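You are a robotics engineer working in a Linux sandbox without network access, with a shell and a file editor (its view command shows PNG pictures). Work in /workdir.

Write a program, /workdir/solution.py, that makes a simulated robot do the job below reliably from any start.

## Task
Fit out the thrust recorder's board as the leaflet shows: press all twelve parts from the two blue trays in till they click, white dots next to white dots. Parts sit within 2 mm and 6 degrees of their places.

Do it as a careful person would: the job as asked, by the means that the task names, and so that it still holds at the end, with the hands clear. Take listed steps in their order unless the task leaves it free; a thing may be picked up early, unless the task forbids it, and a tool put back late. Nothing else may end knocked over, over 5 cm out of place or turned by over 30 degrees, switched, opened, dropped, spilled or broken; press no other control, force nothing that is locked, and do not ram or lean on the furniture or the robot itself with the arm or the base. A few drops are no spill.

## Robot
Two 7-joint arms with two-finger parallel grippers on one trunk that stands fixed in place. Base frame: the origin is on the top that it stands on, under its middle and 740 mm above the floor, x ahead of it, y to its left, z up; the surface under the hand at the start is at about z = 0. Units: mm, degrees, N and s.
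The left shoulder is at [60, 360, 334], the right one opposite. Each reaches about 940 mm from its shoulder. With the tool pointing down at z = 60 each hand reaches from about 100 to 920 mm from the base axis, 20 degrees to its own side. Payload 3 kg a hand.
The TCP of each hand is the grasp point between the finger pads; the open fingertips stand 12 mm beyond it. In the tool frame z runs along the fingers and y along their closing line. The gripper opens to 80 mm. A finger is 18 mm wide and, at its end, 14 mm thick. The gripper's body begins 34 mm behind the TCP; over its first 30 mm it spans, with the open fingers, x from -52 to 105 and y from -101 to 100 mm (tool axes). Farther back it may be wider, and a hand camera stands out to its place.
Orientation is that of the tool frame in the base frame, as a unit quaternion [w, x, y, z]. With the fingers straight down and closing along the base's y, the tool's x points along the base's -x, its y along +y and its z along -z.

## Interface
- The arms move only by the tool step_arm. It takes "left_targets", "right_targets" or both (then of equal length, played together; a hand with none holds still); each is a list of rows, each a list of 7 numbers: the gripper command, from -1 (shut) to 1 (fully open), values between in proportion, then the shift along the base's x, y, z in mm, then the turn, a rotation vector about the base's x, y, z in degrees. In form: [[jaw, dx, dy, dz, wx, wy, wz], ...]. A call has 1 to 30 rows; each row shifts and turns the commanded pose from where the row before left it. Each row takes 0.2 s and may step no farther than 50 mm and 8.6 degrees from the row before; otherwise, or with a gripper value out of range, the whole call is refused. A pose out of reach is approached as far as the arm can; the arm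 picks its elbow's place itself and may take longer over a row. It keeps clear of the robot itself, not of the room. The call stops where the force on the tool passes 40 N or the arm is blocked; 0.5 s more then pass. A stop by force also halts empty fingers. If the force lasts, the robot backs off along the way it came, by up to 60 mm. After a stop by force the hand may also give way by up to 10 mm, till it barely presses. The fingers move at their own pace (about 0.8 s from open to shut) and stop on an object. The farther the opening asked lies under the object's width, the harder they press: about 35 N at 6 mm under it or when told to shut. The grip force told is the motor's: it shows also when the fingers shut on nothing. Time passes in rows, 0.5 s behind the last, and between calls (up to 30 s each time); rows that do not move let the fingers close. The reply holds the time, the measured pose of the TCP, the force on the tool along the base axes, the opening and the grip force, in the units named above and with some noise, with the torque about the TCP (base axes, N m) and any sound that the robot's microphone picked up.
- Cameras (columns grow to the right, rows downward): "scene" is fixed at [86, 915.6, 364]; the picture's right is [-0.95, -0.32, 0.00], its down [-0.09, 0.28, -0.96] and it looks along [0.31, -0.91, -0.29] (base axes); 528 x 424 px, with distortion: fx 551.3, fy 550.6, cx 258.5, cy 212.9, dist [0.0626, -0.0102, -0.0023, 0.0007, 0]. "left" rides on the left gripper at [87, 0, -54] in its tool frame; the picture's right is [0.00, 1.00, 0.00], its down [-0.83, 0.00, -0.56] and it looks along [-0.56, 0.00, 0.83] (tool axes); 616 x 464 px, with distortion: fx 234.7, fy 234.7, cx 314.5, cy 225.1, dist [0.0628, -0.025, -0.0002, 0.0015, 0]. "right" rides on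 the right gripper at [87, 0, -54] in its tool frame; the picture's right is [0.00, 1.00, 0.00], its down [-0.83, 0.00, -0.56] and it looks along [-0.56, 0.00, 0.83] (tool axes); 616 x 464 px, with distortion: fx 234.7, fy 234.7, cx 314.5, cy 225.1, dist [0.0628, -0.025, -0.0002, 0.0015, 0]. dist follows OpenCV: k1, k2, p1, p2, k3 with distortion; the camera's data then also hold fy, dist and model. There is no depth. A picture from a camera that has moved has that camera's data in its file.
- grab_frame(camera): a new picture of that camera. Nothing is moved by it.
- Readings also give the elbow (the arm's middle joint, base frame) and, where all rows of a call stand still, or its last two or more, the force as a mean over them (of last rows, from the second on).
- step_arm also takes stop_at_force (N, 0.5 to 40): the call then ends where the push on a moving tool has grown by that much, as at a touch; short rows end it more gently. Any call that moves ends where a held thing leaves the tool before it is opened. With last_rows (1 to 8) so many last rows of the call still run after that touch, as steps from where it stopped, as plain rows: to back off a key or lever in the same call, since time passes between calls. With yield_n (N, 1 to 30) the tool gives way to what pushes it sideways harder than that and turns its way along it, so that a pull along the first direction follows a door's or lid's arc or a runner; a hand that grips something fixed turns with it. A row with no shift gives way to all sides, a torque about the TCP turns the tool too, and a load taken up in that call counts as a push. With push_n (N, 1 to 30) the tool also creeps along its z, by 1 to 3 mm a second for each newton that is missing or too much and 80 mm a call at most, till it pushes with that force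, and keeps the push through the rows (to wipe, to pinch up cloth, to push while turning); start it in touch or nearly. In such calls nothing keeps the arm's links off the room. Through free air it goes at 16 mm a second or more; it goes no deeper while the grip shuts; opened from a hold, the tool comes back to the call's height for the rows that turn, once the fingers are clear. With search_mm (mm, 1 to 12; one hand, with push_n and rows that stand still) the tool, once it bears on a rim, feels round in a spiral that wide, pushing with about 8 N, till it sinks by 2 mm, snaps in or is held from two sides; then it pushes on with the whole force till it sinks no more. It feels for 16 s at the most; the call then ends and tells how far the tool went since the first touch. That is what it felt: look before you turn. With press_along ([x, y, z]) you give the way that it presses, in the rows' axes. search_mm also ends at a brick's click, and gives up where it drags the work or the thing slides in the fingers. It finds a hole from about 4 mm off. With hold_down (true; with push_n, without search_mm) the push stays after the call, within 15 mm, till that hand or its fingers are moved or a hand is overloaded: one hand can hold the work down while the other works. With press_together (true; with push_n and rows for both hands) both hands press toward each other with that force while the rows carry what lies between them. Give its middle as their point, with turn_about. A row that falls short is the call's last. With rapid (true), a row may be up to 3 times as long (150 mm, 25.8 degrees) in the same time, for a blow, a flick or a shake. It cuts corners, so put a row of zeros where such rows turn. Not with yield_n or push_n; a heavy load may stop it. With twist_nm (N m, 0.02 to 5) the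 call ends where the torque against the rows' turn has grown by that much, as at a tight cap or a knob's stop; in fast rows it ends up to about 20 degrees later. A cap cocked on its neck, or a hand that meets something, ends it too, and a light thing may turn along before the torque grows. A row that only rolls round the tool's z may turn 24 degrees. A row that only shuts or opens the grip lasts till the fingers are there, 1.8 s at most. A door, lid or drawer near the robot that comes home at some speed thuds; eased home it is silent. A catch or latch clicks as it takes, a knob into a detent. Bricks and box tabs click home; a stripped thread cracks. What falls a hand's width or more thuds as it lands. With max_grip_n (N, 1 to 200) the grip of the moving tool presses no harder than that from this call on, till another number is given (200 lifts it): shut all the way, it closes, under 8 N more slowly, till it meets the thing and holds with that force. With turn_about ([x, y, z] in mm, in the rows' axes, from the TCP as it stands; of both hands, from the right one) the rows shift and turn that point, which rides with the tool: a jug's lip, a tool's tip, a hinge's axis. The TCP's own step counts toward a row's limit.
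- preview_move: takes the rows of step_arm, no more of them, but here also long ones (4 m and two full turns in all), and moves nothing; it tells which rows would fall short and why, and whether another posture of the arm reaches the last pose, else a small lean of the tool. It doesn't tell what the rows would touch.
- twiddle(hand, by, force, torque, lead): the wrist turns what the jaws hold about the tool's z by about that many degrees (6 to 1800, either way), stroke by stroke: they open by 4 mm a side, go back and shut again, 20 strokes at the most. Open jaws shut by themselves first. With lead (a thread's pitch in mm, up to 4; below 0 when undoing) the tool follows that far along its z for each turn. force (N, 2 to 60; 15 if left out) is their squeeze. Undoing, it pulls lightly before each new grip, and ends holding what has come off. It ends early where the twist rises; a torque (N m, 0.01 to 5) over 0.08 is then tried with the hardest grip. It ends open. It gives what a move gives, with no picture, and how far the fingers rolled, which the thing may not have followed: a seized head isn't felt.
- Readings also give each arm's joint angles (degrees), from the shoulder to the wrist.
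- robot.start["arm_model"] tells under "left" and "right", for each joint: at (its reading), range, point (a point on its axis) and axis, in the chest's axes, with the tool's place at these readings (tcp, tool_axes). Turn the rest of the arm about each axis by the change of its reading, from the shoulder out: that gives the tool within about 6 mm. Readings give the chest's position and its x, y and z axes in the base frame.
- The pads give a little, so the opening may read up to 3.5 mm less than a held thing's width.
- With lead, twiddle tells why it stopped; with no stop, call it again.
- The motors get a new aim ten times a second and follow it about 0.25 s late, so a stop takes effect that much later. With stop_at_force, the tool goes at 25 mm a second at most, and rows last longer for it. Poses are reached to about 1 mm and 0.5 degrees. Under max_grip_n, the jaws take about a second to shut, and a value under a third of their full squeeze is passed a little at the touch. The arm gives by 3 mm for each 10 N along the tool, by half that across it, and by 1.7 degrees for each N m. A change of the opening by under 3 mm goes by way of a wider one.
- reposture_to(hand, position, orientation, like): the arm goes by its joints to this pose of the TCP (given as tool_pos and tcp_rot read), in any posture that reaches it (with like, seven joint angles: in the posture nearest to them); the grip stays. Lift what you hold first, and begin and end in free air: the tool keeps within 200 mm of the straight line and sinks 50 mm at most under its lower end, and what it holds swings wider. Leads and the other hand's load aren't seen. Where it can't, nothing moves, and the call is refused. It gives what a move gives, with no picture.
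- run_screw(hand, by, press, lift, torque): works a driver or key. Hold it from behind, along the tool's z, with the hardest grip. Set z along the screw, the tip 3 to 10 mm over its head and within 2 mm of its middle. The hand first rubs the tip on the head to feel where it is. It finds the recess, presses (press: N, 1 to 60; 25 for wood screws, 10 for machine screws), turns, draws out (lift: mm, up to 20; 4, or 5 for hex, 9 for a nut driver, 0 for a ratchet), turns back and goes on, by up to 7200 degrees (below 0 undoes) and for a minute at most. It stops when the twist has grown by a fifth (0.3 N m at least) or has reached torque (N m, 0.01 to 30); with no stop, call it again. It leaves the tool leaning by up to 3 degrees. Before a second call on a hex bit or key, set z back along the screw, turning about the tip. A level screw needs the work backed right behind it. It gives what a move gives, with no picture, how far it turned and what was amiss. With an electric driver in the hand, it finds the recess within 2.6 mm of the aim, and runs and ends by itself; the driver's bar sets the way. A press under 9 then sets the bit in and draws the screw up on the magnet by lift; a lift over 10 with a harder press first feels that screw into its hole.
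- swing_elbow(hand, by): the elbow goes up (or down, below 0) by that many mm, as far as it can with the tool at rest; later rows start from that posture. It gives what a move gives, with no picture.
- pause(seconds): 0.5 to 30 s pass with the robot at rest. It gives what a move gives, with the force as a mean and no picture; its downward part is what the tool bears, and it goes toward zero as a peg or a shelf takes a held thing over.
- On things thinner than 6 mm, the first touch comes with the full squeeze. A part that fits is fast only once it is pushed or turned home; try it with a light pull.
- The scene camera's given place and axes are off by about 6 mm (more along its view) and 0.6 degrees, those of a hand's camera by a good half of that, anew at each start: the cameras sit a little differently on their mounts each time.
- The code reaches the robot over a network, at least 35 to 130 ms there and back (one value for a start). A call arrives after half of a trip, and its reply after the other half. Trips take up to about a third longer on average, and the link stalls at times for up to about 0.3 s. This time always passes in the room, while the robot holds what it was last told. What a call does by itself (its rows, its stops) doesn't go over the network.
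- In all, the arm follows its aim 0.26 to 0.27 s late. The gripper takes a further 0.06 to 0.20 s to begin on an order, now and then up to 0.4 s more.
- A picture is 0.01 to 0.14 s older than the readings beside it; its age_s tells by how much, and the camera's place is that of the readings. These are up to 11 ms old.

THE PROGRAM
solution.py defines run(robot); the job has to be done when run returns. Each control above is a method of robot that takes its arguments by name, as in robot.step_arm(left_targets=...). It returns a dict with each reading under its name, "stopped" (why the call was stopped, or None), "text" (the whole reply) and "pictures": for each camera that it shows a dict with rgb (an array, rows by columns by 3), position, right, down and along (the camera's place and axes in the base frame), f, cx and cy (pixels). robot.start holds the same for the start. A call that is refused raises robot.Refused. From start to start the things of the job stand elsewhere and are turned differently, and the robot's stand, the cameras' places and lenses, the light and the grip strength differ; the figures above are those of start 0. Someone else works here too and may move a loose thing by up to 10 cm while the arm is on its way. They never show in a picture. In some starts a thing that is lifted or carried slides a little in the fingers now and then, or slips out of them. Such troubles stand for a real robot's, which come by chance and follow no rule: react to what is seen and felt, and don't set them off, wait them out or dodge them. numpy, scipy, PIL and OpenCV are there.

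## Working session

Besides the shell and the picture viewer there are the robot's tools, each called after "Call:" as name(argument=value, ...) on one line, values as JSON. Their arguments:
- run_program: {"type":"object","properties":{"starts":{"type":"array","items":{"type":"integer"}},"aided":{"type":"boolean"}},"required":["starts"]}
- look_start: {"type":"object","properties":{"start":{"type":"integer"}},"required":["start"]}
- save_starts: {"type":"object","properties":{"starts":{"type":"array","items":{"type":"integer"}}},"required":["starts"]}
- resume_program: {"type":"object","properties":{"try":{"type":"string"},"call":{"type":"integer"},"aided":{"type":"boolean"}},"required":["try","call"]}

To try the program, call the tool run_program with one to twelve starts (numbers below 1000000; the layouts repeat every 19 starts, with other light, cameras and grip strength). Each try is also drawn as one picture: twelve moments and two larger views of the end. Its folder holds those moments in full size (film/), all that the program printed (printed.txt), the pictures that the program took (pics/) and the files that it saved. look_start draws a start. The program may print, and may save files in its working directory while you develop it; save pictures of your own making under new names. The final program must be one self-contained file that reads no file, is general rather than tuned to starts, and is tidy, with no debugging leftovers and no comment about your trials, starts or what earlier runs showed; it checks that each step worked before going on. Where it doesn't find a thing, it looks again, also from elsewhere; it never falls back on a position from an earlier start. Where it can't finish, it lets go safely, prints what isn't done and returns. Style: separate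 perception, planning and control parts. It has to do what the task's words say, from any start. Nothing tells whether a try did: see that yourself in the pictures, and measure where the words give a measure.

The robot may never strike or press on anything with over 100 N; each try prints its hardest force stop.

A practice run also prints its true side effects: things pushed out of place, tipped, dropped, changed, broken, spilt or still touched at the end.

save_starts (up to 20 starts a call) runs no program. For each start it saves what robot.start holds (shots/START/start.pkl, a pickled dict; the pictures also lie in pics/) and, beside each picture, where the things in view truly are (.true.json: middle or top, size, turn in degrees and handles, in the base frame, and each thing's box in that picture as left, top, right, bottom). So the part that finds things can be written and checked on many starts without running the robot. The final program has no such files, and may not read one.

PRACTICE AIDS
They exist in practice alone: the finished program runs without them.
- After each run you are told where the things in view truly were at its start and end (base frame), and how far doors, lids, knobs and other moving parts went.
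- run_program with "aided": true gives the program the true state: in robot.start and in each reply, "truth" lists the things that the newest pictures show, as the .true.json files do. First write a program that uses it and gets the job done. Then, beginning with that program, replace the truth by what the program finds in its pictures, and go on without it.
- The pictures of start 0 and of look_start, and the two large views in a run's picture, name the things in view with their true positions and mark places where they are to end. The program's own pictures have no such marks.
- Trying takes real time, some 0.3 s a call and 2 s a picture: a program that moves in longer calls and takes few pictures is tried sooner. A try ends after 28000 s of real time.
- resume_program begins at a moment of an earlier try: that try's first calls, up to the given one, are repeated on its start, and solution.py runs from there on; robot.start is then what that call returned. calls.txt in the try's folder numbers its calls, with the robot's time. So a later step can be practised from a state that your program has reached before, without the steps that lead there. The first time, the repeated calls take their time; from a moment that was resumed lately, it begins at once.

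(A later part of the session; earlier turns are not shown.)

```bash
cd /workdir; cat src/f_parts.py src/g_survey.py
```

```text
# ======================================================================================================================
# Perception: a close look at a part
# ======================================================================================================================

def in_plain_light(view, hidden):
    """A view as it would be in even light, judged by the table and the trays where they are not hidden."""
    red, green, blue = np.moveaxis(view.rgb + 1e-3, -1, 0)
    wood = (1.1 * green < red) & (red < 1.6 * green) & (.45 * green < blue) & (blue < .85 * green)
    tray = (1.2 * red < blue) & (blue < 1.9 * red) & (1.1 * red < green) & (1.04 * green < blue)
    weight = (((wood | tray) & view.clear & ~hidden) + 1e-4).astype(np.float32)
    level = green / np.where(tray, PAINTS['tray'].colour[1], PAINTS['wood'].colour[1]).astype(np.float32)
    sums = cv2.resize(np.dstack([level * weight, weight]), None, fx=.125, fy=.125, interpolation=cv2.INTER_AREA)
    sums = blur(sums, 3.) + .03 * blur(sums, 12.)
    plain = copy.copy(view)
    plain.rgb = view.rgb / cv2.resize(sums[..., 0] / sums[..., 1], view.size[::-1])[..., None]
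    return plain


def rests(kind):
    """The ways in which a part may lie, each with how unlikely it is: on its pins, a side, an end or its head."""
    upright, head = (np.eye(3), 0.), (rot(X * 180), 1.)
    if kind.is_flat:
        return [upright, head] + [(rot(X * 70 * sign), 2.) for sign in (1, -1)]
    if kind.is_round:
        rolls = range(0, kind.key, 90)
        return [upright, head] + [(rot(X * 90) @ rot(Z * roll), .5) for roll in rolls]
    signs = (1, -1) if kind.key == 360 else (1,)
    return [upright, head] + [(rot(axis * 90 * sign), odds) for axis, odds in ((X, 0.), (Y, 1.)) for sign in signs]


def lowest(kind, pose):
    """The height of a part's lowest point."""
    return float(pose(kind.shape.corners)[:, 2].min())


class Evidence:
    """For the pixels of a patch, how much better each material explains them than what is known to be there."""

    FLOOR = .3

    def __init__(self, patch, known):
        self.patch, self.view, self.maps = patch, patch.view, {}
        self.ground = sum(PAINTS[name].likelihood(patch.image) for name in ('wood', 'tray')) / 2
        for shape, pose in known:
            for material, mask in self.masks(shape, pose).items():
                near = grow(mask, 2)
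                self.ground[near] = np.maximum(self.ground[near], PAINTS[material].likelihood(patch.image[near]))

    def masks(self, shape, pose):
        """For each material of a shape, the pixels that it covers."""
        if self.view.depth(pose(shape.box)).min() < 20:
            return {}
        self.patch.shape = shape
        names = sorted(set(shape.materials))
        canvas = np.array([0] + [names.index(name) + 1 for name in shape.materials], np.uint8)[self.patch.draw(pose)]
        seen = np.flatnonzero(np.bincount(canvas.ravel()))
        return {names[number - 1]: canvas == number for number in seen if number}

    def of(self, material):
        if material not in self.maps:
            odds = (PAINTS[material].likelihood(self.patch.image) + self.FLOOR) / (self.ground + self.FLOOR)
            self.maps[material] = (np.log(odds) * self.patch.clear * (material != 'pin')).astype(np.float32)
        return self.maps[material]

    def scores(self, shape, pose, reach):
        """The evidence for a shape at a pose, for each shift of its drawing by up to so many pixels."""
        total = np.zeros((2 * reach + 1,) * 2, np.float32)
        for material, mask in self.masks(shape, pose).items():
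            x, y, width, height = cv2.boundingRect(mask.astype(np.uint8))
            field = np.pad(self.of(material), reach)[y:y + height + 2 * reach, x:x + width + 2 * reach]
            total += cv2.matchTemplate(field, mask[y:y + height, x:x + width].astype(np.float32), cv2.TM_CCORR)
        return total

    def marks(self, kind, pose):
        """The evidence for white dots and dark holes, in light or shade: how they differ from the face round them."""
        masks, total = self.masks(kind.shape, pose), 0.
        for material, measure in (('dot', self.patch.image.min(2) + .03), ('hole', 1 / (self.patch.image.max(2) + .03))):
            if material in masks and kind.colour in masks:
                mark = masks[material] & self.patch.clear
                ring = masks[kind.colour] & grow(mark, 3) & ~grow(mark, 1)
                if ring.any():
                    total += float(np.clip(np.log(measure[mark] / np.median(measure[ring])) / .04 - 3, -5, 10).sum())
        return total

    def comb(self, shape, pose):
        """The evidence for a plug's pins, which mirror all colours: how they stand out from the gaps between them."""
        pins, *gaps = (self.masks(shape, pose @ Pose(shift * X)).get('pin') for shift in (0, 2.55, -2.55))
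        if pins is None or any(gap is None for gap in gaps):
            return 0.
        step = self.patch.image[pins].mean(0) - np.mean([self.patch.image[gap].mean(0) for gap in gaps], axis=0)
        return float(pins.sum() * min(norm(step) / .02, 8))


def gather(views, place, radius, known):
    """The evidence round a place in each of the views that show it."""
    room = Shape([block('', 0, 0, 2 * radius, 2 * radius, -14, 18)])
    return [Evidence(patch, known) for patch in (Patch(view, room, Pose(place), 4) for view in views) if patch.usable]


def weigh(clues, kind, pose):
    """The evidence for a part at a pose: in all, and for each pixel that it covers."""
    layers = [clue.of(material)[mask & clue.patch.clear] for clue in clues
              for material, mask in clue.masks(kind.shape, pose).items()]
    total = float(sum(layer.sum() for layer in layers))
    details = sum(clue.marks(kind, pose) + (kind is PLUG and clue.comb(kind.shape, pose)) for clue in clues)
    return total + details, total / max(sum(layer.size for layer in layers), 100)


def fit_part(kind, views, pose, slack, steps=COARSE_TO_FINE, axes=np.eye(3)):
    return align([Patch(view, kind.shape, pose) for view in views], pose, np.array(slack, float), steps, axes)


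def rough_poses(kind, clues, place, floor, reach):
    """For every way of lying and every turn, the best place near the given one; the likeliest first."""
    shape, span = kind.shape, np.arange(-reach, reach + .1, .7)
    offsets = np.stack(np.meshgrid(span, span, [0, 2, 4, 6.5, 9, 12]), -1).reshape(-1, 3)
    guesses = []
    for rest, odds in rests(kind):
        middle = np.array([*place[:2], floor - lowest(kind, Pose(-rest @ shape.middle, rest))])
        shifts = [np.round(clue.view.project(middle + offsets) - clue.view.project(middle)).astype(int) for clue in clues]
        for yaw in range(0, kind.key if abs(rest[2, 2]) > .5 else 360, 12):
            turn = rot(Z * yaw) @ rest
            pose, total = Pose(middle - turn @ shape.middle, turn), 0
            for clue, shift in zip(clues, shifts):
                most = abs(shift).max()
                total = total + clue.scores(shape, pose, most)[shift[:, 1] + most, shift[:, 0] + most]
            guesses.append((total.max() * (1 - .03 * odds), odds, pose.shifted(offsets[total.argmax()])))
    return sorted(guesses, key=first, reverse=True)


Finding = collections.namedtuple('Finding', 'kind pose strength margin')


def recognise(kinds, views, place, floor, known, reach=7):
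    """Which of the kinds lies near a place, and how, by views in plain light. None if none of them does.

    The finding's strength is its evidence for each pixel, its margin the share by which it beats any other reading.
    """
    clues = gather(views, [*place[:2], floor + 10], max(kind.radius for kind in kinds) + reach, known)
    if len(clues) < min(len(views), 2):
        return None
    found = []
    for kind in kinds:
        starts = []
        for _, odds, pose in rough_poses(kind, clues, place, floor, reach):
            if len(starts) < 6 and all(kind.turn_between(pose, other) > 35 for other in starts):
                starts.append(pose)
                pose = fit_part(kind, views, pose, [4, 4, 3, .1, .1, 8], (2., 1., 1., 0., 0., 0.))
                found.append((weigh(clues, kind, pose)[0] * (1 - .03 * odds), odds, kind, pose))
    for _, odds, kind, pose in sorted(found, key=first, reverse=True)[:3]:
        tilted = fit_part(kind, views, pose, [4, 4, 4, 15, 15, 8])
        if norm(pose.twist_to(tilted)[3:5]) > 7 + 8 * kind.is_round:
            found.append((weigh(clues, kind, tilted)[0] * (.98 - .03 * odds), odds, kind, tilted))
    evidence, _, kind, pose = max(found, key=first)
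    rival = max([0] + [one[0] for one in found if one[2] is not kind or kind.turn_between(one[3], pose) > 45])
    pose = fit_part(kind, views, pose, [4, 4, 3, .1, .1, 30], FINE)
    strength = min(weigh([clue], kind, pose)[1] for clue in clues)
    return Finding(kind, pose, strength, 1 - rival / evidence) if strength > 1.2 else None


def refit(kind, views, pose, known, slack):
    """A part's pose by new views, given a close one; and the strength of the evidence for it in the last view."""
    pose = fit_part(kind, views, pose, slack)
    return pose, weigh(gather(views[-1:], pose(kind.shape.middle), kind.radius + 3, known), kind, pose)[1]


def find_roll(kind, views, pose):
    """The turn about its own axis that brings a part's dot to where the views show it."""
    clues = gather(views, pose(kind.shape.middle), kind.radius + 3, ())
    return max((Pose(R=rot(Z * roll)) for roll in range(0, kind.key, 10 if kind.is_round else 180)),
               key=lambda turn: sum(clue.marks(kind, pose @ turn) for clue in clues))


def fit_offered(kind, views, pose):
    """A part that the other hand holds out, seen from its top: its pose, and the turn that puts its dot right."""
    pose = fit_part(kind, views, pose, [3, 3, 3, 1.5, 1.5, 1.5], (3., 3.) + COARSE_TO_FINE + FINE)
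    facing = find_roll(kind, views, pose)
    if kind.is_round:
        facing = pose.inv() @ fit_part(kind, views, pose @ facing, [.01, .01, .01, .01, .01, 10], FINE, pose.R)
    return pose, facing


def fit_grip(view, kind, grip):
    """A held part's pose in the tool's frame, given the one it had.

    One view tells little about distance, so the part is taken to be as deep in the fingers as before.
    """
    pose = fit_part(kind, [view], view.tool @ grip, [4, 1, .05, .3, .5, .7], (3., 3.) + COARSE_TO_FINE, view.tool.R)
    return view.tool.inv() @ pose


# ======================================================================================================================
# Perception: the whole table
# ======================================================================================================================

LOOKALIKES = (  # the kinds that look alike from afar, their colours, and how many parts of them there are
    ((DISPLAY,), ('teal',), 1), ((PROCESSOR,), ('blue',), 1), ((CLOCK,), ('purple',), 1), ((CURRENT,), ('red',), 1),
    ((AMPLIFIER, PLUG), ('green',), 4), ((RELAY,), ('orange',), 1), ((FUSE,), ('yellow',), 1),
    ((KNOB, BUZZER), ('cap', 'black'), 2))


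def disc(radius):
    kernel = cv2.getStructuringElement(cv2.MORPH_ELLIPSE, (2 * int(radius) + 1,) * 2).astype(np.float32)
    return kernel / kernel.sum()


def shrink(mask, radius):
    return ~grow(~mask, radius)


def blobs(mask, least):
    """The connected pieces of a mask that have at least so many pixels, the largest first."""
    _, labels, stats, _ = cv2.connectedComponentsWithStats(mask.astype(np.uint8))
    areas = stats[1:, cv2.CC_STAT_AREA]
    return [labels == k + 1 for k in np.argsort(-areas) if areas[k] >= least]


class Overview:
    """Views of the whole table from above, laid out on one chart."""

    def __init__(self, views, board):
        self.board, self.levels = board, {}
        self.views = [in_plain_light(view, view.outline(BOARD_BASE, board)) for view in views]
        self.chart = Chart([70, board.p[1] - 850], [680, board.p[1] + 850], 1.5)
        self.wood, self.tray = ([PAINTS[name].likelihood(view.rgb) for view in self.views] for name in ('wood', 'tray'))

    def layers(self, images, z):
        """An image for each view, projected on a level; and for each how much it counts, more when seen from above."""
        if z not in self.levels:
            grid = self.chart.grid(z)
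            self.levels[z] = ([view.project(grid).astype(np.float32) for view in self.views], np.float32(
                [view.sees(grid) * (view.camera.p[2] / np.linalg.norm(grid - view.camera.p, axis=2)) ** 10
                 for view in self.views]))
        maps, weights = self.levels[z]
        return np.array([cv2.remap(np.float32(image), pixels, None, cv2.INTER_LINEAR)
                         for image, pixels in zip(images, maps)]), weights

    def merged(self, images, z):
        layers, weights = self.layers(images, z)
        return (layers * weights).sum(0) / (weights.sum(0) + 1e-9)

    def covered_by(self, shape, pose, z):
        return self.merged([view.outline(shape, pose) for view in self.views], z) > .15

    def footprint(self, shape, pose):
        mask = np.zeros(self.chart.size, np.uint8)
        for low, high in zip(shape.low, shape.high):
            corners = pose(rectangle((low + high) / 2, X * (high - low) / 2, Y * (high - low) / 2))
            cv2.fillConvexPoly(mask, np.round(self.chart.pixels(corners)).astype(np.int32), 1)
        return mask > 0

    def find_trays(self):
        mask = self.merged([tray > wood + .5 for tray, wood in zip(self.tray, self.wood)], 10) > .5
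        trays = []
        for blob in blobs(grow(shrink(shrink(grow(mask, 3), 3), 12), 12), 10000)[:2]:
            middle, _, yaw = cv2.minAreaRect(np.argwhere(blob)[:, ::-1].astype(np.float32))
            pose = Pose(self.chart.places(middle), rot(Z * yaw))
            near = sorted(self.views, key=lambda view: norm(view.camera.p - pose.p))[:2]
            trays.append(align([Patch(view, TRAY, pose) for view in near], pose, np.array([5, 5, .1, .01, .01, 2]),
                               (2., 2., 1., 1., 0., 0.)))
        return trays

    def find_leaflet(self):
        """The middle of the leaflet's lower edge: where a white strip of its width borders on something else."""
        white = self.merged([(np.ptp(view.rgb, axis=2) < .22 * view.rgb.max(2)) & (view.rgb.max(2) > .45)
                             for view in self.views], 0)
        half = int(LEAFLET_WIDTH / 2 / self.chart.pitch)
        pattern = np.zeros((2 * half + 41, 161), np.float32)
        pattern[8:-8, 74:90] = -1
        pattern[20:-20, 80:90] = 1
        found = []
        for yaw in np.arange(-25, 25.1, .5):
            turned = cv2.warpAffine(pattern, cv2.getRotationMatrix2D((80, half + 20), -yaw, 1), pattern.shape[::-1])
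            _, score, _, corner = cv2.minMaxLoc(cv2.matchTemplate(np.pad(white, ((0, 0), (0, 70))), turned, cv2.TM_CCORR))
            found.append((score, Pose(self.chart.places(np.add(corner, (79.5, half + 20))), rot(Z * yaw))))
        return max(found, key=first)[1]

    def find_table(self):
        """Between which y the table is seen."""
        rows = np.flatnonzero((self.merged([wood > .3 for wood in self.wood], 0) > .5).sum(1) > 60)
        return self.chart.low[1] + self.chart.pitch * rows[[0, -1]]

    def find_clutter(self, known):
        """Where bulky things stand that are none of the known ones; and the same with their thin ends."""
        strange = (self.merged([wood < .3 for wood in self.wood], 0) > .4) & ~known
        strange = shrink(grow(strange, 2), 2)
        bulk = grow(shrink(strange, 12), 12)
        whole = bulk
        for _ in range(12):
            whole = grow(whole, 2) & strange
        return bulk, whole

    def find_parts(self, weight, known, seated):
        """For each group of lookalikes, the places where one may lie: (evidence, kinds, place, is among the likeliest).

        `weight` tells for each place how likely a loose part is there.
        """
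        clues = [Evidence(Patch(view, DECK, Pose(view.camera.p * FLAT[:3]), 1000), known) for view in self.views]
        in_the_open = cv2.filter2D(self.merged([clue.ground > .3 for clue in clues], 10), -1, disc(22))
        weight = weight * np.clip(4 * in_the_open - 1.8, 0, 1) * np.clip(10 * self.levels[10][1].sum(0), 0, 1)
        found, free = [], weight > 0
        for kinds, colours, count in LOOKALIKES:
            count -= sum(socket.kind in kinds for socket in seated)
            if count <= 0:
                continue
            evidence = self.merged([np.clip(np.max([clue.of(name) for name in colours], axis=0), 0, 4) for clue in clues], 10)
            radius = max(kind.radius for kind in kinds) / self.chart.pitch
            inner, wide = (cv2.filter2D(evidence * free, -1, disc(share * radius)) for share in (.85, 1.8))
            score = np.float32(blur(inner - wide, 2.) * weight * free)
            for rank in range(count + 3):
                _, strength, _, pixel = cv2.minMaxLoc(score)
                distance = np.hypot(*(np.indices(score.shape) - np.reshape(pixel[::-1], (2, 1, 1))))
                score[distance < radius] = 0
                free &= (distance > .9 * radius) | (rank >= count)
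                found.append((strength, kinds, self.chart.places(pixel, 10), rank < count))
        return found

    def find_stands(self, tray):
        """Which slotted stands a tray has, and how they are turned: the choice that lies on the darkest places."""
        dark = self.merged([np.clip(1 - view.rgb[..., 2] / PAINTS['tray'].colour[2], 0, .3) for view in self.views], 10)
        choices = [(stands, tray @ Pose(R=rot(Z * turn))) for stands in TRAY_STANDS for turn in (0, 90)]

        def darkness(choice):
            under = self.footprint(*choice)
            return dark[under].mean() - dark[grow(under, 7) & ~grow(under, 4)].mean()

        return max(choices, key=darkness)
```

```bash
cd /workdir; cat src/c_things.py src/d_view.py
```

```text
# A part's frame: z up from the tips of its pins, x along its length, and its white dot toward -x, -y.
# The board's frame: z up from the table, x and y to the right and up as in the leaflet's picture from above.

PIN_LENGTH = 5.
DECK_Z, SOCKET_Z, SHAFT_Z = 18., 24.5, 36.
BOARD_SIZE = np.array([216., 146.])
TRAY_SIZE, TRAY_FLOOR_Z, TRAY_RIM_Z, TRAY_RIM_WIDTH = 220., 4., 14., 4.
FINGER_REACH, FINGER_WIDTH, FINGER_THICKNESS, FULL_OPENING = 12., 18., 14., 80.


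class Kind:
    """A kind of part. `body` is the box that the fingers hold, `key` the turn after which it fits again."""

    def __init__(self, name, colour, solids, body, key=360, is_round=False, seat_z=SOCKET_Z - PIN_LENGTH):
        self.name, self.colour, self.shape = name, colour, Shape(solids)
        length, width, z0, z1 = body
        self.body = np.array([[-length / 2, -width / 2, z0], [length / 2, width / 2, z1]])
        self.key, self.is_round, self.seat_z = key, is_round, seat_z
        self.height = self.shape.bounds[1, 2]
        self.height_in_the_middle = max(solid.high[2] for solid in solids if solid.low[0] < 8 and solid.high[0] > -8)
        self.radius = norm(np.ptp(self.shape.bounds, axis=0)) / 2
        self.is_flat = z1 - z0 < 3

    def spins(self):
        """The turns about its own axis after which the part looks and fits the same."""
        return [rot(Z * turn) for turn in range(0, 360, self.key)]

    def turn_between(self, one, two):
        return min(norm(rotvec(one.R @ spin @ two.R.T)) for spin in self.spins())


def pins(count, pitch, rows):
    return [block('pin', (k - (count - 1) / 2) * pitch, y, .7, .7, 0, PIN_LENGTH, plain=True)
            for k in range(count) for y in rows]


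def dotted(solid, x, y):
    return solid.mark('dot', circle(x, y, solid.high[2], 1.75), Z)


def module(name, colour, length, width, pin_count, fittings):
    rows = (2.5 - width / 2, width / 2 - 2.5)
    solids = pins(pin_count, 2.54, rows)
    solids += [block('black', 0, y, length - 5, 2.5, PIN_LENGTH, 7.5, plain=True) for y in rows]
    solids += [dotted(block(colour, 0, 0, length - .1, width - .1, 7.5, 9.1), 2.4 - length / 2, 2.3 - width / 2)]
    solids += [block(material, x, 0, a, b, 9.1, 9.1 + rise) for material, x, a, b, rise in fittings]
    return Kind(name, colour, solids, (length, width, 7.5, 9.1))


def plug_body():
    body = dotted(block('green', 0, 0, 20.8, 11.6, 5, 19.8), -8.1, -3.6)
    for x in (np.arange(4) - 1.5) * 5.1:
        body.mark('green', circle(x, 1.4, 19.8, 1.9), Z)
        body.mark('hole', rectangle([x, -5.8, 10.9], 1.55 * X, 2.15 * Z), -Y)
    return body


AMPLIFIER = module('amplifier', 'green', 30, 20, 9, [('black', 0, 10, 5.1, 1.6), ('tan', 10, 3.1, 6, 1.5)])
CURRENT = module('current module', 'red', 26, 18, 8, [('black', 2, 10.4, 8.2, 3.5), ('metal', 10, 3, 8, 1.8)])
CLOCK = module('clock module', 'purple', 24, 22, 7, [('metal', 2, 13.1, 11.9, 3.4)])
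DISPLAY = module('display', 'teal', 42, 26, 14, [('glass', 1.6, 33.5, 15.7, 2.3)])
PROCESSOR = module('processor', 'blue', 44, 19, 15,
                   [('metal', -17.8, 8, 7.6, 3.8), ('black', 2.9, 7, 7, 1.2), ('white', 12.9, 4, 5, 2)])
RELAY = Kind('relay', 'orange', pins(3, 6.2, (-5.4, 5.4)) + [dotted(block('orange', 0, 0, 18.8, 15.4, 5.5, 20.4), -6.4, -4.9)],
             (19, 15.5, 5.5, 20.5))
BUZZER = Kind('buzzer', 'black', pins(2, 6.2, (0,)) + [dotted(drum('black', 0, 0, 6.8, 5.3, 14.9), -3.25, -3.25).mark(
    'metal', circle(0, 0, 14.9, 1.2), Z)],
              (14, 14, 5, 15), is_round=True)
PLUG = Kind('terminal plug', 'green', pins(4, 5.1, (0,)) + [plug_body()], (21, 12, 5, 20))
FUSE = Kind('fuse', 'yellow', [block('metal', x, 0, 4.7, .8, 0, 5.5, plain=True) for x in (-4.7, 4.7)]
            + [block('yellow', 0, 0, 18.3, 3.6, 5.5, 15.3), block('yellow', 0, 0, 19, 5, 15.3, 17.2)],
            (19, 5, 5.5, 17.2), key=180)
KNOB = Kind('knob', 'metal', [drum('ribs', 0, 0, 8.5, 0, 12.6), drum('cap', 0, 0, 8.1, 12.6, 14.6)],
            (17, 17, 0, 14.6), key=15, is_round=True, seat_z=26.)
KINDS = (AMPLIFIER, CURRENT, FUSE, CLOCK, PROCESSOR, RELAY, BUZZER, DISPLAY, PLUG, KNOB)


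class Socket:
    """A place on the board: `shape` is what stands there, `seat` the pose of the part once it is home."""

    def __init__(self, label, kind, x, y, material=None, length=0., rows=(0,), dot=None):
        self.label, self.kind, self.seat = label, kind, Pose([x, y, kind.seat_z])
        if material is None:
            solids = [block('metal', x, y, 12, 12, DECK_Z, SOCKET_Z), drum('metal', x, y, 3, SOCKET_Z, 34.5, 12)]
        else:
            solids = [block(material, x, y + row, length, 4.85, DECK_Z, SOCKET_Z).mark(
                'gold', rectangle([x, y + row, SOCKET_Z], (length / 2 - 2.4) * X, Y), Z) for row in rows]
        if dot:
            solids.append(Solid('white', [(circle(x - dot[0], y - dot[1], DECK_Z, 1.75), Z, 'mark')]))
        self.shape = Shape(solids)
        self.fitted = Shape([solid for solid in solids if solid.high[2] <= SOCKET_Z]
                            + [solid.shifted(self.seat.p) for solid in kind.shape.solids if solid.high[2] > 5.6])


def double_socket(label, kind, x, y):
    length, width = np.ceil(2 * kind.body[1, :2])
    return Socket(label, kind, x, y, 'black', length - 1.6, (2.5 - width / 2, width / 2 - 2.5),
                  (length / 2 + 3, width / 2 + 1))


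SOCKETS = (  # in the order of the leaflet's steps
    double_socket('THRUST', AMPLIFIER, -68, 44),
    double_socket('TORQUE', AMPLIFIER, -22, 44),
    Socket('FUSE', FUSE, 70, 44, 'white', 19),
    double_socket('CURRENT', CURRENT, 24, 44),
    double_socket('CLOCK', CLOCK, -14, 0),
    double_socket('CPU', PROCESSOR, -66, 0),
    double_socket('RELAY', RELAY, 30, 0),
    Socket('BUZZER', BUZZER, -6, -44, 'black', 11.4, dot=(8, 7)),
    double_socket('DISPLAY', DISPLAY, -60, -44),
    Socket('MOTOR', PLUG, 74, 0, 'green', 20.4, dot=(13.5, 7)),
    Socket('POWER', PLUG, 74, -44, 'green', 20.4, dot=(13.5, 7)),
    Socket('MENU', KNOB, 33, -44),
)
DECK = Shape([block('deck', 0, 0, 208, 138, 16.4, DECK_Z)])
BOARD_BASE = Shape([block('metal', 0, 0, *BOARD_SIZE, 0, DECK_Z)])
TRAY = Shape([block('tray', 0, 0, TRAY_SIZE, TRAY_SIZE, 0, TRAY_FLOOR_Z)]
             + [block('tray', *(axis * sign * (TRAY_SIZE - TRAY_RIM_WIDTH) / 2),
                      *(TRAY_SIZE - axis * (TRAY_SIZE - TRAY_RIM_WIDTH)), TRAY_FLOOR_Z, TRAY_RIM_Z)
                for axis in np.eye(2) for sign in (1, -1)])
TRAY_STANDS = (Shape([block('tray', 60 * sign, 42 * sign, 24, 9, TRAY_FLOOR_Z, 11.5) for sign in (1, -1)]),
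               Shape([block('tray', 60 * sign, -42 * sign, 9, 24, TRAY_FLOOR_Z, 11.5) for sign in (1, -1)]))
LEAFLET_WIDTH, LEAFLET_DEPTH, LEAFLET_LEAN = 420., 193., Pose(R=rot(Y * 31))
LEAFLET = Shape([block('white', 90, 0, 180, LEAFLET_WIDTH, 0, 310)])


def finger_solids(opening):
    """The two fingers in the tool's frame: tip, middle and root."""
    pieces = ((0, FINGER_THICKNESS, FINGER_WIDTH, -9, FINGER_REACH), (6, 21, 20, -22, -9), (8, 28, 22, -36, -22))
    return [block('hand', 0, side * (opening / 2 + (inner + outer) / 2), width, outer - inner, z0, z1)
            for side in (-1, 1) for inner, outer, width, z0, z1 in pieces]


HAND_SOLIDS = [block('hand', 0, 0, 42, 204, -108, -34), block('hand', -36, 0, 32, 36, -84, -43),
               block('hand', 97, 0, 36, 34, -82, -46), block('hand', 52, 0, 60, 12, -102, -70)]
WRIST_SOLIDS = [block('hand', 0, 0, 100, 100, -270, -108)]


class Paint:
    """How a material looks: its usual colour, how much shading changes it, and how much white glare it may add."""

    def __init__(self, colour, shading=.25, glare=.05, tint=.07):
        self.colour = np.array(colour, np.float32)
        spread = shading ** 2 * np.outer(colour, colour) + glare ** 2 + np.diag((tint * self.colour) ** 2 + .015 ** 2)
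        self.root = np.linalg.cholesky(np.linalg.inv(spread)).astype(np.float32)

    def likelihood(self, image):
        return np.exp(-.5 * (((image - self.colour) @ self.root) ** 2).sum(-1)) * np.prod(np.diag(self.root)) / 15.75


PAINTS = {
    'white': Paint((.9, .88, .85), .2, .02, .05), 'dot': Paint((.9, .88, .85), .25, .02, .05),
    'metal': Paint((.74, .71, .7), .1, .24, .04),
    'cap': Paint((.71, .68, .64), .05, .22, .03), 'ribs': Paint((.33, .28, .23), .3, .05, .2),
    'black': Paint((.22, .21, .2), .05, .08, .07), 'glass': Paint((.16, .16, .17), .05, .12, .03),
    'pin': Paint((.5, .42, .28), .35, .07, .15), 'hole': Paint((.18, .27, .18), .4, .04, .12),
    'gold': Paint((.36, .33, .24), .33, .07, .2), 'tan': Paint((.64, .53, .35), .19, .04, .04),
    'green': Paint((.29, .54, .33), .2, .08, .05), 'red': Paint((.62, .27, .25), .2, .15, .03),
    'blue': Paint((.26, .34, .59), .17, .08, .03), 'purple': Paint((.39, .29, .49), .15, .09, .05),
    'teal': Paint((.27, .5, .49), .23, .13, .03), 'orange': Paint((.84, .44, .24), .24, .1, .03),
    'yellow': Paint((.86, .72, .23), .25, .13, .03), 'deck': Paint((.47, .32, .22), .2, .06, .04),
    'tray': Paint((.52, .64, .73), .2, .07, .02), 'wood': Paint((.62, .47, .31), .2, .05, .02),
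}


# ======================================================================================================================
# Perception: pictures, and fitting shapes to them
# ======================================================================================================================

def blur(image, sigma):
    return cv2.GaussianBlur(image, (0, 0), sigma, borderType=cv2.BORDER_REPLICATE).reshape(image.shape)


def grow(mask, radius):
    kernel = cv2.getStructuringElement(cv2.MORPH_ELLIPSE, (2 * radius + 1, 2 * radius + 1))
    return cv2.dilate(mask.astype(np.uint8), kernel) > 0


def fill_in(image, known):
    """The image with its unknown pixels replaced by the nearby known ones."""
    weight = known.astype(np.float32)[..., None]
    both = np.concatenate([image * weight, weight], axis=2)
    size = (both.shape[1], both.shape[0])
    wide = cv2.resize(blur(cv2.resize(both, None, fx=.25, fy=.25, interpolation=cv2.INTER_AREA), 2.), size)
    mix = blur(both, 1.5) + 3e-3 * wide + 1e-6 * both.mean((0, 1))
    return mix[..., :3] / np.maximum(mix[..., 3:], 1e-12)


def camera_of(picture):
    u, _, vt = np.linalg.svd(np.array([picture['right'], picture['down'], picture['along']], float).T)
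    return Pose(picture['position'], u @ vt)


class View:
    """A hand's picture freed of lens distortion. `eye` is the camera's pose on the tool, `clear` the usable pixels."""

    lens_maps = {}

    def __init__(self, picture, hand, tool, eye):
        self.hand, self.tool, self.camera = hand, tool, tool @ eye
        self.focal = np.array([picture['f'], picture.get('fy', picture['f'])])
        self.centre = np.array([picture['cx'], picture['cy']])
        self.size = picture['rgb'].shape[:2]
        lens = (*self.focal, *self.centre, *picture.get('dist', np.zeros(5)), *self.size)
        if lens not in self.lens_maps:
            matrix = np.array([[lens[0], 0, lens[2]], [0, lens[1], lens[3]], [0, 0, 1]])
            self.lens_maps[lens] = cv2.initUndistortRectifyMap(matrix, np.array(lens[4:9]), None, matrix,
                                                               self.size[::-1], cv2.CV_32FC1)
        across, down = self.lens_maps[lens]
        self.rgb = cv2.remap(np.ascontiguousarray(picture['rgb']), across, down, cv2.INTER_CUBIC,
                             borderMode=cv2.BORDER_REPLICATE).astype(np.float32) / 255
        self.clear = self.whole = (across > 1) & (across < self.size[1] - 2) & (down > 1) & (down < self.size[0] - 2)

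    def mounted(self, eye):
        """The same view, with the camera at another place on the tool."""
        view = copy.copy(self)
        view.camera = self.tool @ eye
        return view

    def without(self, shape, pose):
        """The same view, with a shape masked out."""
        view = copy.copy(self)
        view.clear = self.clear & ~grow(self.outline(shape, pose), 4)
        return view

    def unmasked(self):
        view = copy.copy(self)
        view.clear = self.whole
        return view

    def depth(self, points):
        return (np.asarray(points, float) - self.camera.p) @ self.camera.R[:, 2]

    def project(self, points):
        local = (np.asarray(points, float) - self.camera.p) @ self.camera.R
        return local[..., :2] / np.maximum(local[..., 2:], 1.) * self.focal + self.centre

    def rays(self, pixels):
        """Directions through the pixels, scaled to a depth of one."""
        flat = (np.asarray(pixels, float) - self.centre) / self.focal
        return np.concatenate([flat, np.ones(flat.shape[:-1] + (1,))], axis=-1) @ self.camera.R.T

    def on_level(self, pixels, z):
        rays = self.rays(pixels)
        return self.camera.p + rays * ((z - self.camera.p[2]) / np.minimum(rays[..., 2:], -1e-3))

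    def sees(self, points):
        """Which of the points fall on usable pixels."""
        u, v = np.moveaxis(np.round(self.project(points)).astype(int), -1, 0)
        inside = (self.depth(points) > 20) & (u >= 0) & (u < self.size[1]) & (v >= 0) & (v < self.size[0])
        return inside & self.clear[np.clip(v, 0, self.size[0] - 1), np.clip(u, 0, self.size[1] - 1)]

    def outline(self, shape, pose):
        """The pixels that a shape covers."""
        mask = np.zeros(self.size, np.uint8)
        for low, high in zip(shape.low, shape.high):
            corners = pose(list(itertools.product(*zip(low, high))))
            corners = corners[self.depth(corners) > 5]
            if len(corners) > 2:
                pixels = np.clip(self.project(corners), -9000, 9000)
                cv2.fillConvexPoly(mask, cv2.convexHull(np.round(pixels).astype(np.int32)), 1)
        return mask > 0


class Patch:
    """The piece of a view round one shape. It compares the picture with a drawing of the shape at a given pose."""

    SOFTNESS = .85
    OUTLIER = .07

    def __init__(self, view, shape, pose, margin=12, hidden=None):
        self.view, self.shape = view, shape
        corners = pose(shape.box)
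        pixels = view.project(corners)
        self.origin = np.maximum(np.floor(pixels.min(0)) - margin, 0).astype(int)
        end = np.minimum(np.ceil(pixels.max(0)) + margin, view.size[::-1]).astype(int)
        self.usable = bool(view.depth(corners).min() > 20 and (end - self.origin).min() > min(margin, 12) + 4)
        if self.usable:
            self.window = np.s_[self.origin[1]:end[1], self.origin[0]:end[0]]
            self.image = view.rgb[self.window]
            self.clear = view.clear[self.window] & (True if hidden is None else ~hidden[self.window])
            self.size = self.clear.shape
            self.usable = self.clear.mean() > .15

    def draw(self, pose, fine=1):
        pixels = self.view.project(pose(self.shape.corners)) - self.origin
        return self.shape.draw(pixels, pose.inv()(self.view.camera.p), self.size, fine)

    def cover(self, pose, fine=4):
        """The shades that are in view, and for each how much of each pixel it covers."""
        canvas = self.draw(pose, fine)
        rows, columns = np.nonzero(canvas)
        numbers = canvas[rows, columns]
        shades = np.flatnonzero(np.bincount(numbers, minlength=1))
        cells = ((rows // fine) * self.size[1] + columns // fine) * len(shades) + np.searchsorted(shades, numbers)
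        counts = np.bincount(cells, minlength=self.clear.size * len(shades))
        return shades - 1, counts.reshape(*self.size, len(shades)).astype(np.float32) / fine ** 2

    def compare(self, pose, coarse=0., fine=4):
        """Paints the drawing in the colours that suit the picture best; gives what is left over and the edges."""
        shades, cover = self.cover(pose, fine)
        if not len(shades):
            return None
        behind = fill_in(self.image, self.clear & ~grow(cover.sum(2) > .2, 2 + int(coarse)))
        image = blur(self.image, coarse) if coarse else self.image
        cover = blur(cover, np.hypot(self.SOFTNESS, coarse))
        alpha = cover.sum(2)
        used = (alpha > .01) & ~grow(~self.clear, 1 + int(coarse))
        weights, own = cover[used], (image - (1 - alpha[..., None]) * behind)[used]
        mean = (weights.T @ image[used] + 1e-3) / (weights.sum(0)[:, None] + 2e-3)
        colours = np.linalg.solve(weights.T @ weights + .2 * np.eye(len(shades)), weights.T @ own + .2 * mean)
        painted = cover @ np.clip(colours, 0, 1).astype(np.float32)
        edges = [np.gradient(painted, axis=k)[used] - np.gradient(alpha, axis=k)[used][:, None] * behind[used]
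                 for k in (1, 0)]
        return used, own - painted[used], edges

    def surface(self, pose, rays):
        """Roughly where rays meet the shape, or pass it: their first points on the boxes round its solids."""
        eye, local = pose.inv()(self.view.camera.p), rays @ pose.R
        bulky = np.argsort(-np.prod(self.shape.high - self.shape.low, axis=1))[:4]
        steps = 1 / np.where(abs(local) < 1e-6, 1e-6, local)[:, None]
        one, two = (self.shape.low[bulky] - eye) * steps, (self.shape.high[bulky] - eye) * steps
        enter, leave = np.minimum(one, two).max(2), np.maximum(one, two).min(2)
        miss = np.maximum(enter - leave, 0)
        best = np.argmin(enter + 100 * miss, axis=1)
        depth = np.take_along_axis(enter - miss / 2, best[:, None], 1)
        span = self.view.depth(pose(self.shape.box))
        return self.view.camera.p + rays * np.clip(depth, span.min(), span.max())

    def equations(self, pose, coarse=0.):
        """Normal equations for the twist of the shape that would make the drawing match the picture better."""
        compared = self.compare(pose, coarse, 2 if coarse else 4)
        if compared is None:
            return np.zeros((6, 6)), np.zeros(6)
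        used, rest, (du, dv) = compared
        sharp = (du ** 2 + dv ** 2).sum(1) > 1e-4 / (1 + coarse) ** 2
        rest, du, dv = rest[sharp], du[sharp], dv[sharp]
        pixels = np.argwhere(used)[sharp, ::-1] + self.origin
        view = self.view
        points = self.surface(pose, view.rays(pixels))
        flat, axes = (pixels - view.centre) / view.focal, view.camera.R.T
        flows = [(axes[k] - flat[:, k:k + 1] * axes[2]) * (view.focal[k] / view.depth(points))[:, None] for k in (0, 1)]
        flows = [np.c_[flow, np.radians(np.cross(points - pose.p, flow))] for flow in flows]
        slopes = -(du[:, :, None] * flows[0][:, None] + dv[:, :, None] * flows[1][:, None])
        trust = 1 / np.sqrt(1 + (rest ** 2).sum(1) / self.OUTLIER ** 2) / .1 ** 2
        weighted = (slopes * trust[:, None, None]).reshape(-1, 6)
        return weighted.T @ slopes.reshape(-1, 6), weighted.T @ rest.ravel()

    def guarded_equations(self, pose, coarse=0.):
        """The same, allowing for the shape being a little untrue: above all, one view says little about distance."""
        matrix, pull = self.equations(pose, coarse)
        middle = pose(self.shape.middle)
        ray, doubt, lever = middle - self.view.camera.p, np.diag([.1] * 3 + [1.] * 3) ** 2, np.eye(6)
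        doubt[:3, :3] += np.outer(ray, ray) * .025 ** 2
        lever[:3, 3:] = np.radians(skew(middle - pose.p))
        damping = np.linalg.inv(np.eye(6) + matrix @ lever @ doubt @ lever.T)
        return damping @ matrix, damping @ pull


COARSE_TO_FINE = (2., 2., 2., 1., 1., 0., 0., 0., 0.)
FINE = (1., 0., 0., 0.)
FLAT = np.array([1, 1, 0, 0, 0, 1.])


def align(patches, pose, slack, steps=COARSE_TO_FINE, axes=np.eye(3)):
    """Moves a pose till its drawings match the patches. Slack is how far it may be off, along and about the axes."""
    frame = np.kron(np.eye(2), axes)
    stiffness = frame @ np.diag(1 / np.maximum(slack, 1e-3) ** 2) @ frame.T
    start = pose
    for coarse in steps:
        sums = [patch.guarded_equations(pose, coarse) for patch in patches if patch.usable]
        matrix = stiffness + sum(s[0] for s in sums)
        step = np.linalg.solve(matrix, stiffness @ pose.twist_to(start) + sum(s[1] for s in sums))
        pose = pose.nudged(1.3 * step / max(1, norm(step[:3]) / 2, norm(step[3:]) / 8))
    return pose
```

```bash
cd /workdir; cat dev/z_log.py; cat dev/old.py; cat dev/bench.py; cat dev/lg.sh; cat dev/pics.py; cat dev/ed.py
```

```text
# ---- development only ----
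import pickle, time, traceback, os, sys
np.set_printoptions(precision=2,suppress=True,linewidth=200)
REPLAY=globals().get('REPLAY')
LOG=sys.stdout if REPLAY else open('log.txt','w')
class Spy:
    def __init__(s,robot):
        s.r=robot; s.start=robot.start; s.Refused=robot.Refused; s.n=0; s.truth=[]; s.rec=None if REPLAY else open('rec.pkl','wb'); s.t=0; s.note('start',{},robot.start)
    def note(s,name,k,r):
        if isinstance(r,dict):
            s.truth=r.get('truth') or s.truth; s.t=r.get('t',s.t)
            r={**r,'pictures':{c:{**p,'rgb':cv2.imencode('.png',p['rgb'])[1]} for c,p in r.get('pictures',{}).items() if name in('start','grab_frame')}} if s.rec else r
        if s.rec: pickle.dump((name,k,r),s.rec); s.rec.flush()
    def __getattr__(s,n):
        def f(**k):
            s.n+=1
            try: r=getattr(s.r,n)(**k)
            except s.Refused as e: s.note(n,k,str(e)); log('   REFUSED',n,str(e)[:150]); raise
            s.note(n,k,r)
            if n=='preview_move':
                if 'every row' not in r['text']: log('   pv',r['text'].split()[0],r['text'].split('(row')[-1].replace('(1 is at the shoulder)','').replace(' reaches the last pose','').split('; it does')[0][:110])
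            else:
                if r.get('stopped'): log('   stop',str(r['stopped']).replace('the force on the tool changed by as much as was asked','TOUCH').split('; the commanded')[0][11:170])
                for l in r['text'].split('\n'):
                    if l.startswith('heard'): log('  ',l)
            return r
        return f
def log(*a): print('%4d'%SPY.n,*a,file=LOG,flush=True)
def P(p): return '%s y%.0f t%.0f'%(p.p.round(1),yaw_of(p),angle_between(-p.R[:,2],Z))
def truth_near(kind,pose):
    c=pose(kind.shape.middle); T=[t for t in SPY.truth if t['name'].split()[-1] in kind.name or t['name'].split()[1] in kind.name]
    T=[t for t in T if norm(c-t['centre'])<25]
    if not T: return ''
    t=min(T,key=lambda t:norm(c-t['centre'])); return 'TRUE d%s dyaw %.0f tilt %s'%((c-t['centre']).round(1),wrap(heading(pose.R[:,0])-t['yaw']),t['tilt'])
def after(owner,name,tell,before=None):
    old=owner[name] if isinstance(owner,dict) else getattr(owner,name)
    def new(*a,**k):
        t=time.process_time(); b=before(*a,**k) if before else None
        try: r=old(*a,**k)
        except Setback as e:
            if not hasattr(e,'told'): e.told=1; log('!!! SETBACK in',name,e)
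            raise
        s=tell(r,b,*a,**k) if tell else None; t=time.process_time()-t
        if s: log(name,s,'(%.0fs)'%t if t>4 else '')
        return r
    if isinstance(owner,dict): owner[name]=new
    else: setattr(owner,name,new)
G=globals()
after(G,'search_board',lambda r,b,*a:'%.2f %s %.0f'%(r[0],r[1].p.round(),heading(r[1].R[:,0])))
after(G,'calibrate',lambda r,b,v,*a:'%d views %s %s board %s %.1f misfit %.2f'%(len(v),r[0].p,rotvec(r[0].R),r[1].p,heading(r[1].R[:,0]),r[2]))
after(G,'recognise',lambda r,b,k,v,pl,*a:'%dv '%len(v)+('None %s %s'%(k[0].name,pl.round()) if r is None else '%s %s y%.0f up%s low%.1f s%.1f m%.2f %s'%(r.kind.name,r.pose(r.kind.shape.middle).round(1),heading(r.pose.R[:,0]),r.pose.R[2].round(1),lowest(r.kind,r.pose),r.strength,r.margin,truth_near(r.kind,r.pose))))
after(G,'refit',lambda r,b,k,v,p,*a:'%dv %s s%.1f %s'%(len(v),p.twist_to(r[0])[[0,1,2,5]].round(1),r[1],truth_near(k,r[0])))
after(G,'fit_grip',lambda r,b,v,k,g:'%s marks %s %s'%(g.twist_to(r).round(1),[round(sum(c.marks(k,v.tool@r@Pose(R=rot(Z*t))) for c in gather([v],(v.tool@r)(k.shape.middle),k.radius+3,()))) for t in(0,180)],truth_near(k,v.tool@r)))
after(G,'fit_offered',lambda r,b,k,v,p:'%s facing %.0f'%(p.twist_to(r[0]).round(1),heading(r[1].R[:,0])))
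_tb=track_board
def track_board(*a):
    r=_tb(*a); G['LIKE']=r[0]; return r
after(Scout,'follow_board',lambda r,b,s,*a:'%s %.2f %s'%(r,LIKE,b.twist_to(s.scene.board)[[0,1,2,5]].round(1)),lambda s,*a:s.scene.board)
after(Scene,'note_all',lambda r,b,s,o:'leaflet %s trays %s\n      '%(s.leaflet.p.round(),[t.p[:2].round().tolist() for t in s.trays])+' '.join('%s%s%s'%(p.kind.name[:4],p.place[:2].round().astype(int).tolist(),'' if p.is_likely else '?') for p in s.parts))
after(Fitter,'advance',None,lambda s,k:log('=====',k.label,'t=%.0f cpu=%.0f'%(SPY.t,time.process_time())))
after(Fitter,'pick',None,lambda s,h,p,o:log('pick',h,P(p.pose@o.tool),'in part',o.tool.p.round(1),'open',o.opening,'cost %.1f'%o.cost))
after(Fitter,'drag',None,lambda s,h,p,t,sh:log('drag',h,P(t),sh))
after(Fitter,'hand_over',None,lambda s,a,b,t,m:log('hand_over',m.p,P(m@t.tool)))
after(Fitter,'put_down',lambda r,b,s,a:str(s.scene.parts[0].place.round()))
after(Fitter,'make_safe',lambda *a:'done')
after(Scout,'feel_table_height',lambda r,b,s,a:'%.2f'%r)
after(Fitter,'push_home',lambda *a:'ok')
after(Hands,'unwind',lambda r,b,s,a,g:a.name)
after(Arm,'ease_in',lambda r,b,a,p,*x:'short %.1f off %s F %s'%(r,((a.pose.p-p.p)@p.R).round(1),a.force))
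after(Arm,'grip',lambda r,b,a,k,p,h:'w %.1f/%.1f F %s'%(a.width,h.width,a.force))
STEPS=[]
after(Arm,'step',lambda r,b,a,*x:STEPS.append((a.pose.p,a.force)))
after(Arm,'press',lambda r,b,a,g,*x:'%s c%.1f h%.1f %s '%(*r,P(g))+' '.join('%.1f/%.0f'%(p[2]-g.p[2],f[2]) for p,f in STEPS)+' side %s F %s'%(((STEPS[-2][0]-g.p)@g.R)[:2].round(1),(STEPS[-2][1]@g.R)[:2].round()),lambda *a:STEPS.clear())
for _n in('find','get_bearings','survey','confirm','check_seated'): after(Scout,_n,None)
for _n in('fit','seat'): after(Fitter,_n,None)
_run=run
def run(robot):
    global SPY
    SPY=Spy(robot)
    try: _run(SPY)
    except Exception: log(traceback.format_exc()); raise
    log('END t=%.0f cpu=%.0f'%(SPY.t,time.process_time()))
"""views of an old record under the present code: calibrates anew"""
from replay import *
import re
class Rec:
    def __init__(s,run):
        s.dir=rundir(run); s.R=records(s.dir); st=s.R[0][2]
        s.eye={h:s.tool(h,0).inv()@camera_of(st['pictures'][h]) for h in SHOULDERS}; s.told=dict(s.eye); s.board={}
        f=f'{s.dir}/eyes.pkl'
        if os.path.exists(f):
            for h,(a,b,c,d) in load(f).items(): s.eye[h]=Pose(a,b); s.board[h]=Pose(c,d)
            return
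        for l in open(s.dir+'/log.txt'):
            if ' calibrate ' in l:
                a=[np.array(x.split(),float) for x in re.findall(r'\[([^\]]*)\]',l)]; n=int(l.split()[0]); cnt=int(l.split()[2])
                ns=[k for k in range(n) if s.R[k][0]=='grab_frame'][-cnt:]; V=[s.view(k) for k in ns]; h=V[0].hand
                s.eye[h],s.board[h],m=calibrate(V,s.eye[h],Pose(a[2],rot(Z*float(l.split(']')[-1].split()[0]))))
                print(h,'eye',s.eye[h].p,'board',s.board[h].p,'misfit %.2f'%m,'true',[t['centre'] for t in V[0].truth if 'board' in t['name']])
        pickle.dump({h:(s.eye[h].p,s.eye[h].R,s.board[h].p,s.board[h].R) for h in s.board},open(f,'wb'))
    def rd(s,n):
        while s.R[n][0] not in('step_arm','start','reposture_to') or isinstance(s.R[n][2],str): n-=1
        return s.R[n][2]
    def tool(s,h,n): r=s.rd(n); return Pose(r[f'{h}_tool_pos'],Rotation.from_quat(np.roll(r[f'{h}_tcp_rot'],-1)).as_matrix())
    def view(s,n):
        while s.R[n][0]!='grab_frame': n-=1
        h=s.R[n][1]['camera']; v=View(unpack(s.R[n][2])['pictures'][h],h,s.tool(h,n),s.eye[h]); v.truth=s.R[n][2].get('truth'); v.width=s.rd(n)[f'{h}_gripper_width']; v.n=n
        return v.without(Shape(finger_solids(v.width)+HAND_SOLIDS[:1]),v.tool)
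from lib import *
def things(s):
    T=[]
    for f in glob.glob(f'/workdir/shots/{s}/pics/*.true.json'):
        j=json.load(open(f)); j=j if isinstance(j,list) else j.get('things') or list(j.values())[0]
        for t in j:
            if not any(u['name']==t['name'] and norm(np.subtract(u['centre'],t['centre']))<3 for u in T): T.append(t)
    return T
def scene_of(s,known=True):
    T=things(s); sc=Scene(); get=lambda w:[t for t in T if w in t['name']]
    b=get('carrier')[0]; sc.board=Pose([*b['centre'][:2],0],rot(Z*b['yaw']))
    l=get('leaflet')[0]; R=rot(Z*(l['yaw']+90)); sc.leaflet=Pose(np.r_[l['centre'][:2],0]-R@X*96.5,R)
    sc.bulky=(ROBOT_BOXES+Boxes.round(LEAFLET,4).at(sc.leaflet@LEAFLET_LEAN)+Boxes.between([LEAFLET_DEPTH+15,-2000,0],[600,2000,2000]).at(sc.leaflet))
    tr=[t['centre'] for t in get(' tray')]
    if len(tr)==1: tr.append([365,tr[0][1]+510])
    sc.trays=[Pose([*c[:2],0]) for c in tr]
    for t in sc.trays: sc.small+=Boxes.between(TRAY.low[1:],TRAY.high[1:],.3).at(t)
    for t in T:
        w=t['name'].split()
        if len(w)>1 and w[1] in KN and 'tray' not in w:
            k=KN[w[1]]; R=rot(Z*t['yaw'])
            if t['tilt']>170: R=R@rot(X*180)
            elif t['tilt']>45: R=R@(rot(Y*90) if k is FUSE and t['foot_top_z'][1]>15 else rot(X*(90 if s%2 else -90)))
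            p=Pose(t['centre']-R@k.shape.middle,R); p=p.shifted(Z*(sc.floor_at(np.array(t['centre']))-lowest(k,p)))
            part=Part((k,),p.p); part.identify(k,p,[]); sc.parts.append(part)
        elif t.get('size') and not any(x in t['name'] for x in('carrier','leaflet',' tray')):
            sc.bulky+=Boxes([[0,0,0]],np.eye(3),np.array(t['size'])/2+5).at(Pose(t['centre'],rot(Z*t['yaw'])))
    return sc,T
if __name__=='__main__':
  for s in range(int(sys.argv[1]),int(sys.argv[2])):
    sc,T=scene_of(s); out=[]
    for sock in SOCKETS:
        P=[p for p in sc.parts if p.kind is sock.kind]
        if not P: out.append(sock.label+':missing'); continue
        part=P[0]; up=upper_side(part.kind,part.pose)[2]>.7
        pl=(direct_plans(sc,part,sock,'left') if up else handover_plans(sc,part,sock))
        w='%s%s'%(sock.label,part.place[:2].round().astype(int).tolist())
        if pl:
            if pl[0][1].cost>2.5 or len(pl)<2: out.append('%s %s%d c%.1f'%(w,'d' if up else 'h',len(pl),pl[0][1].cost))
        else:
            pl=move_plans(sc,part)
            out.append('%s MOVE%d c%.1f'%(w,len(pl),pl[0][1].cost) if pl else '%s DRAG%d'%(w,len(drag_plans(sc,part))))
        sc.parts.remove(part); sc.seated.append(sock)
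    print(s,' | '.join(out),flush=True)
#!/bin/bash
cd /workdir; cut -c1-${2:-200} $(ls -d runs/*_start$1 | tail -1)/log.txt | sed 's/  */ /g; s/\[ /[/g'
from replay import *
R=records(rundir(sys.argv[1]))
crop=[int(v) for v in os.environ.get('CROP','0,464,0,616').split(',')]; sc=float(os.environ.get('SC',.7)); ims=[]
for n in sys.argv[2:]:
    k=int(n)
    while R[k][0]!='grab_frame': k-=1
    im=list(unpack(R[k][2])['pictures'].values())[0]['rgb'][crop[0]:crop[1],crop[2]:crop[3]][::-1,::-1,::-1]
    im=cv2.resize(im,None,fx=sc,fy=sc,interpolation=cv2.INTER_CUBIC if sc>1 else cv2.INTER_AREA); cv2.putText(im,str(k),(3,14),0,.5,(255,255,255),1); ims.append(im)
tile(ims,min(len(ims),max(1,1700//ims[0].shape[1])))
def sub(f,a,b):
    f='/workdir/'+(f if '/' in f else 'src/'+f); s=open(f).read(); assert s.count(a)==1,(f,s.count(a),a); open(f,'w').write(s.replace(a,b))
```

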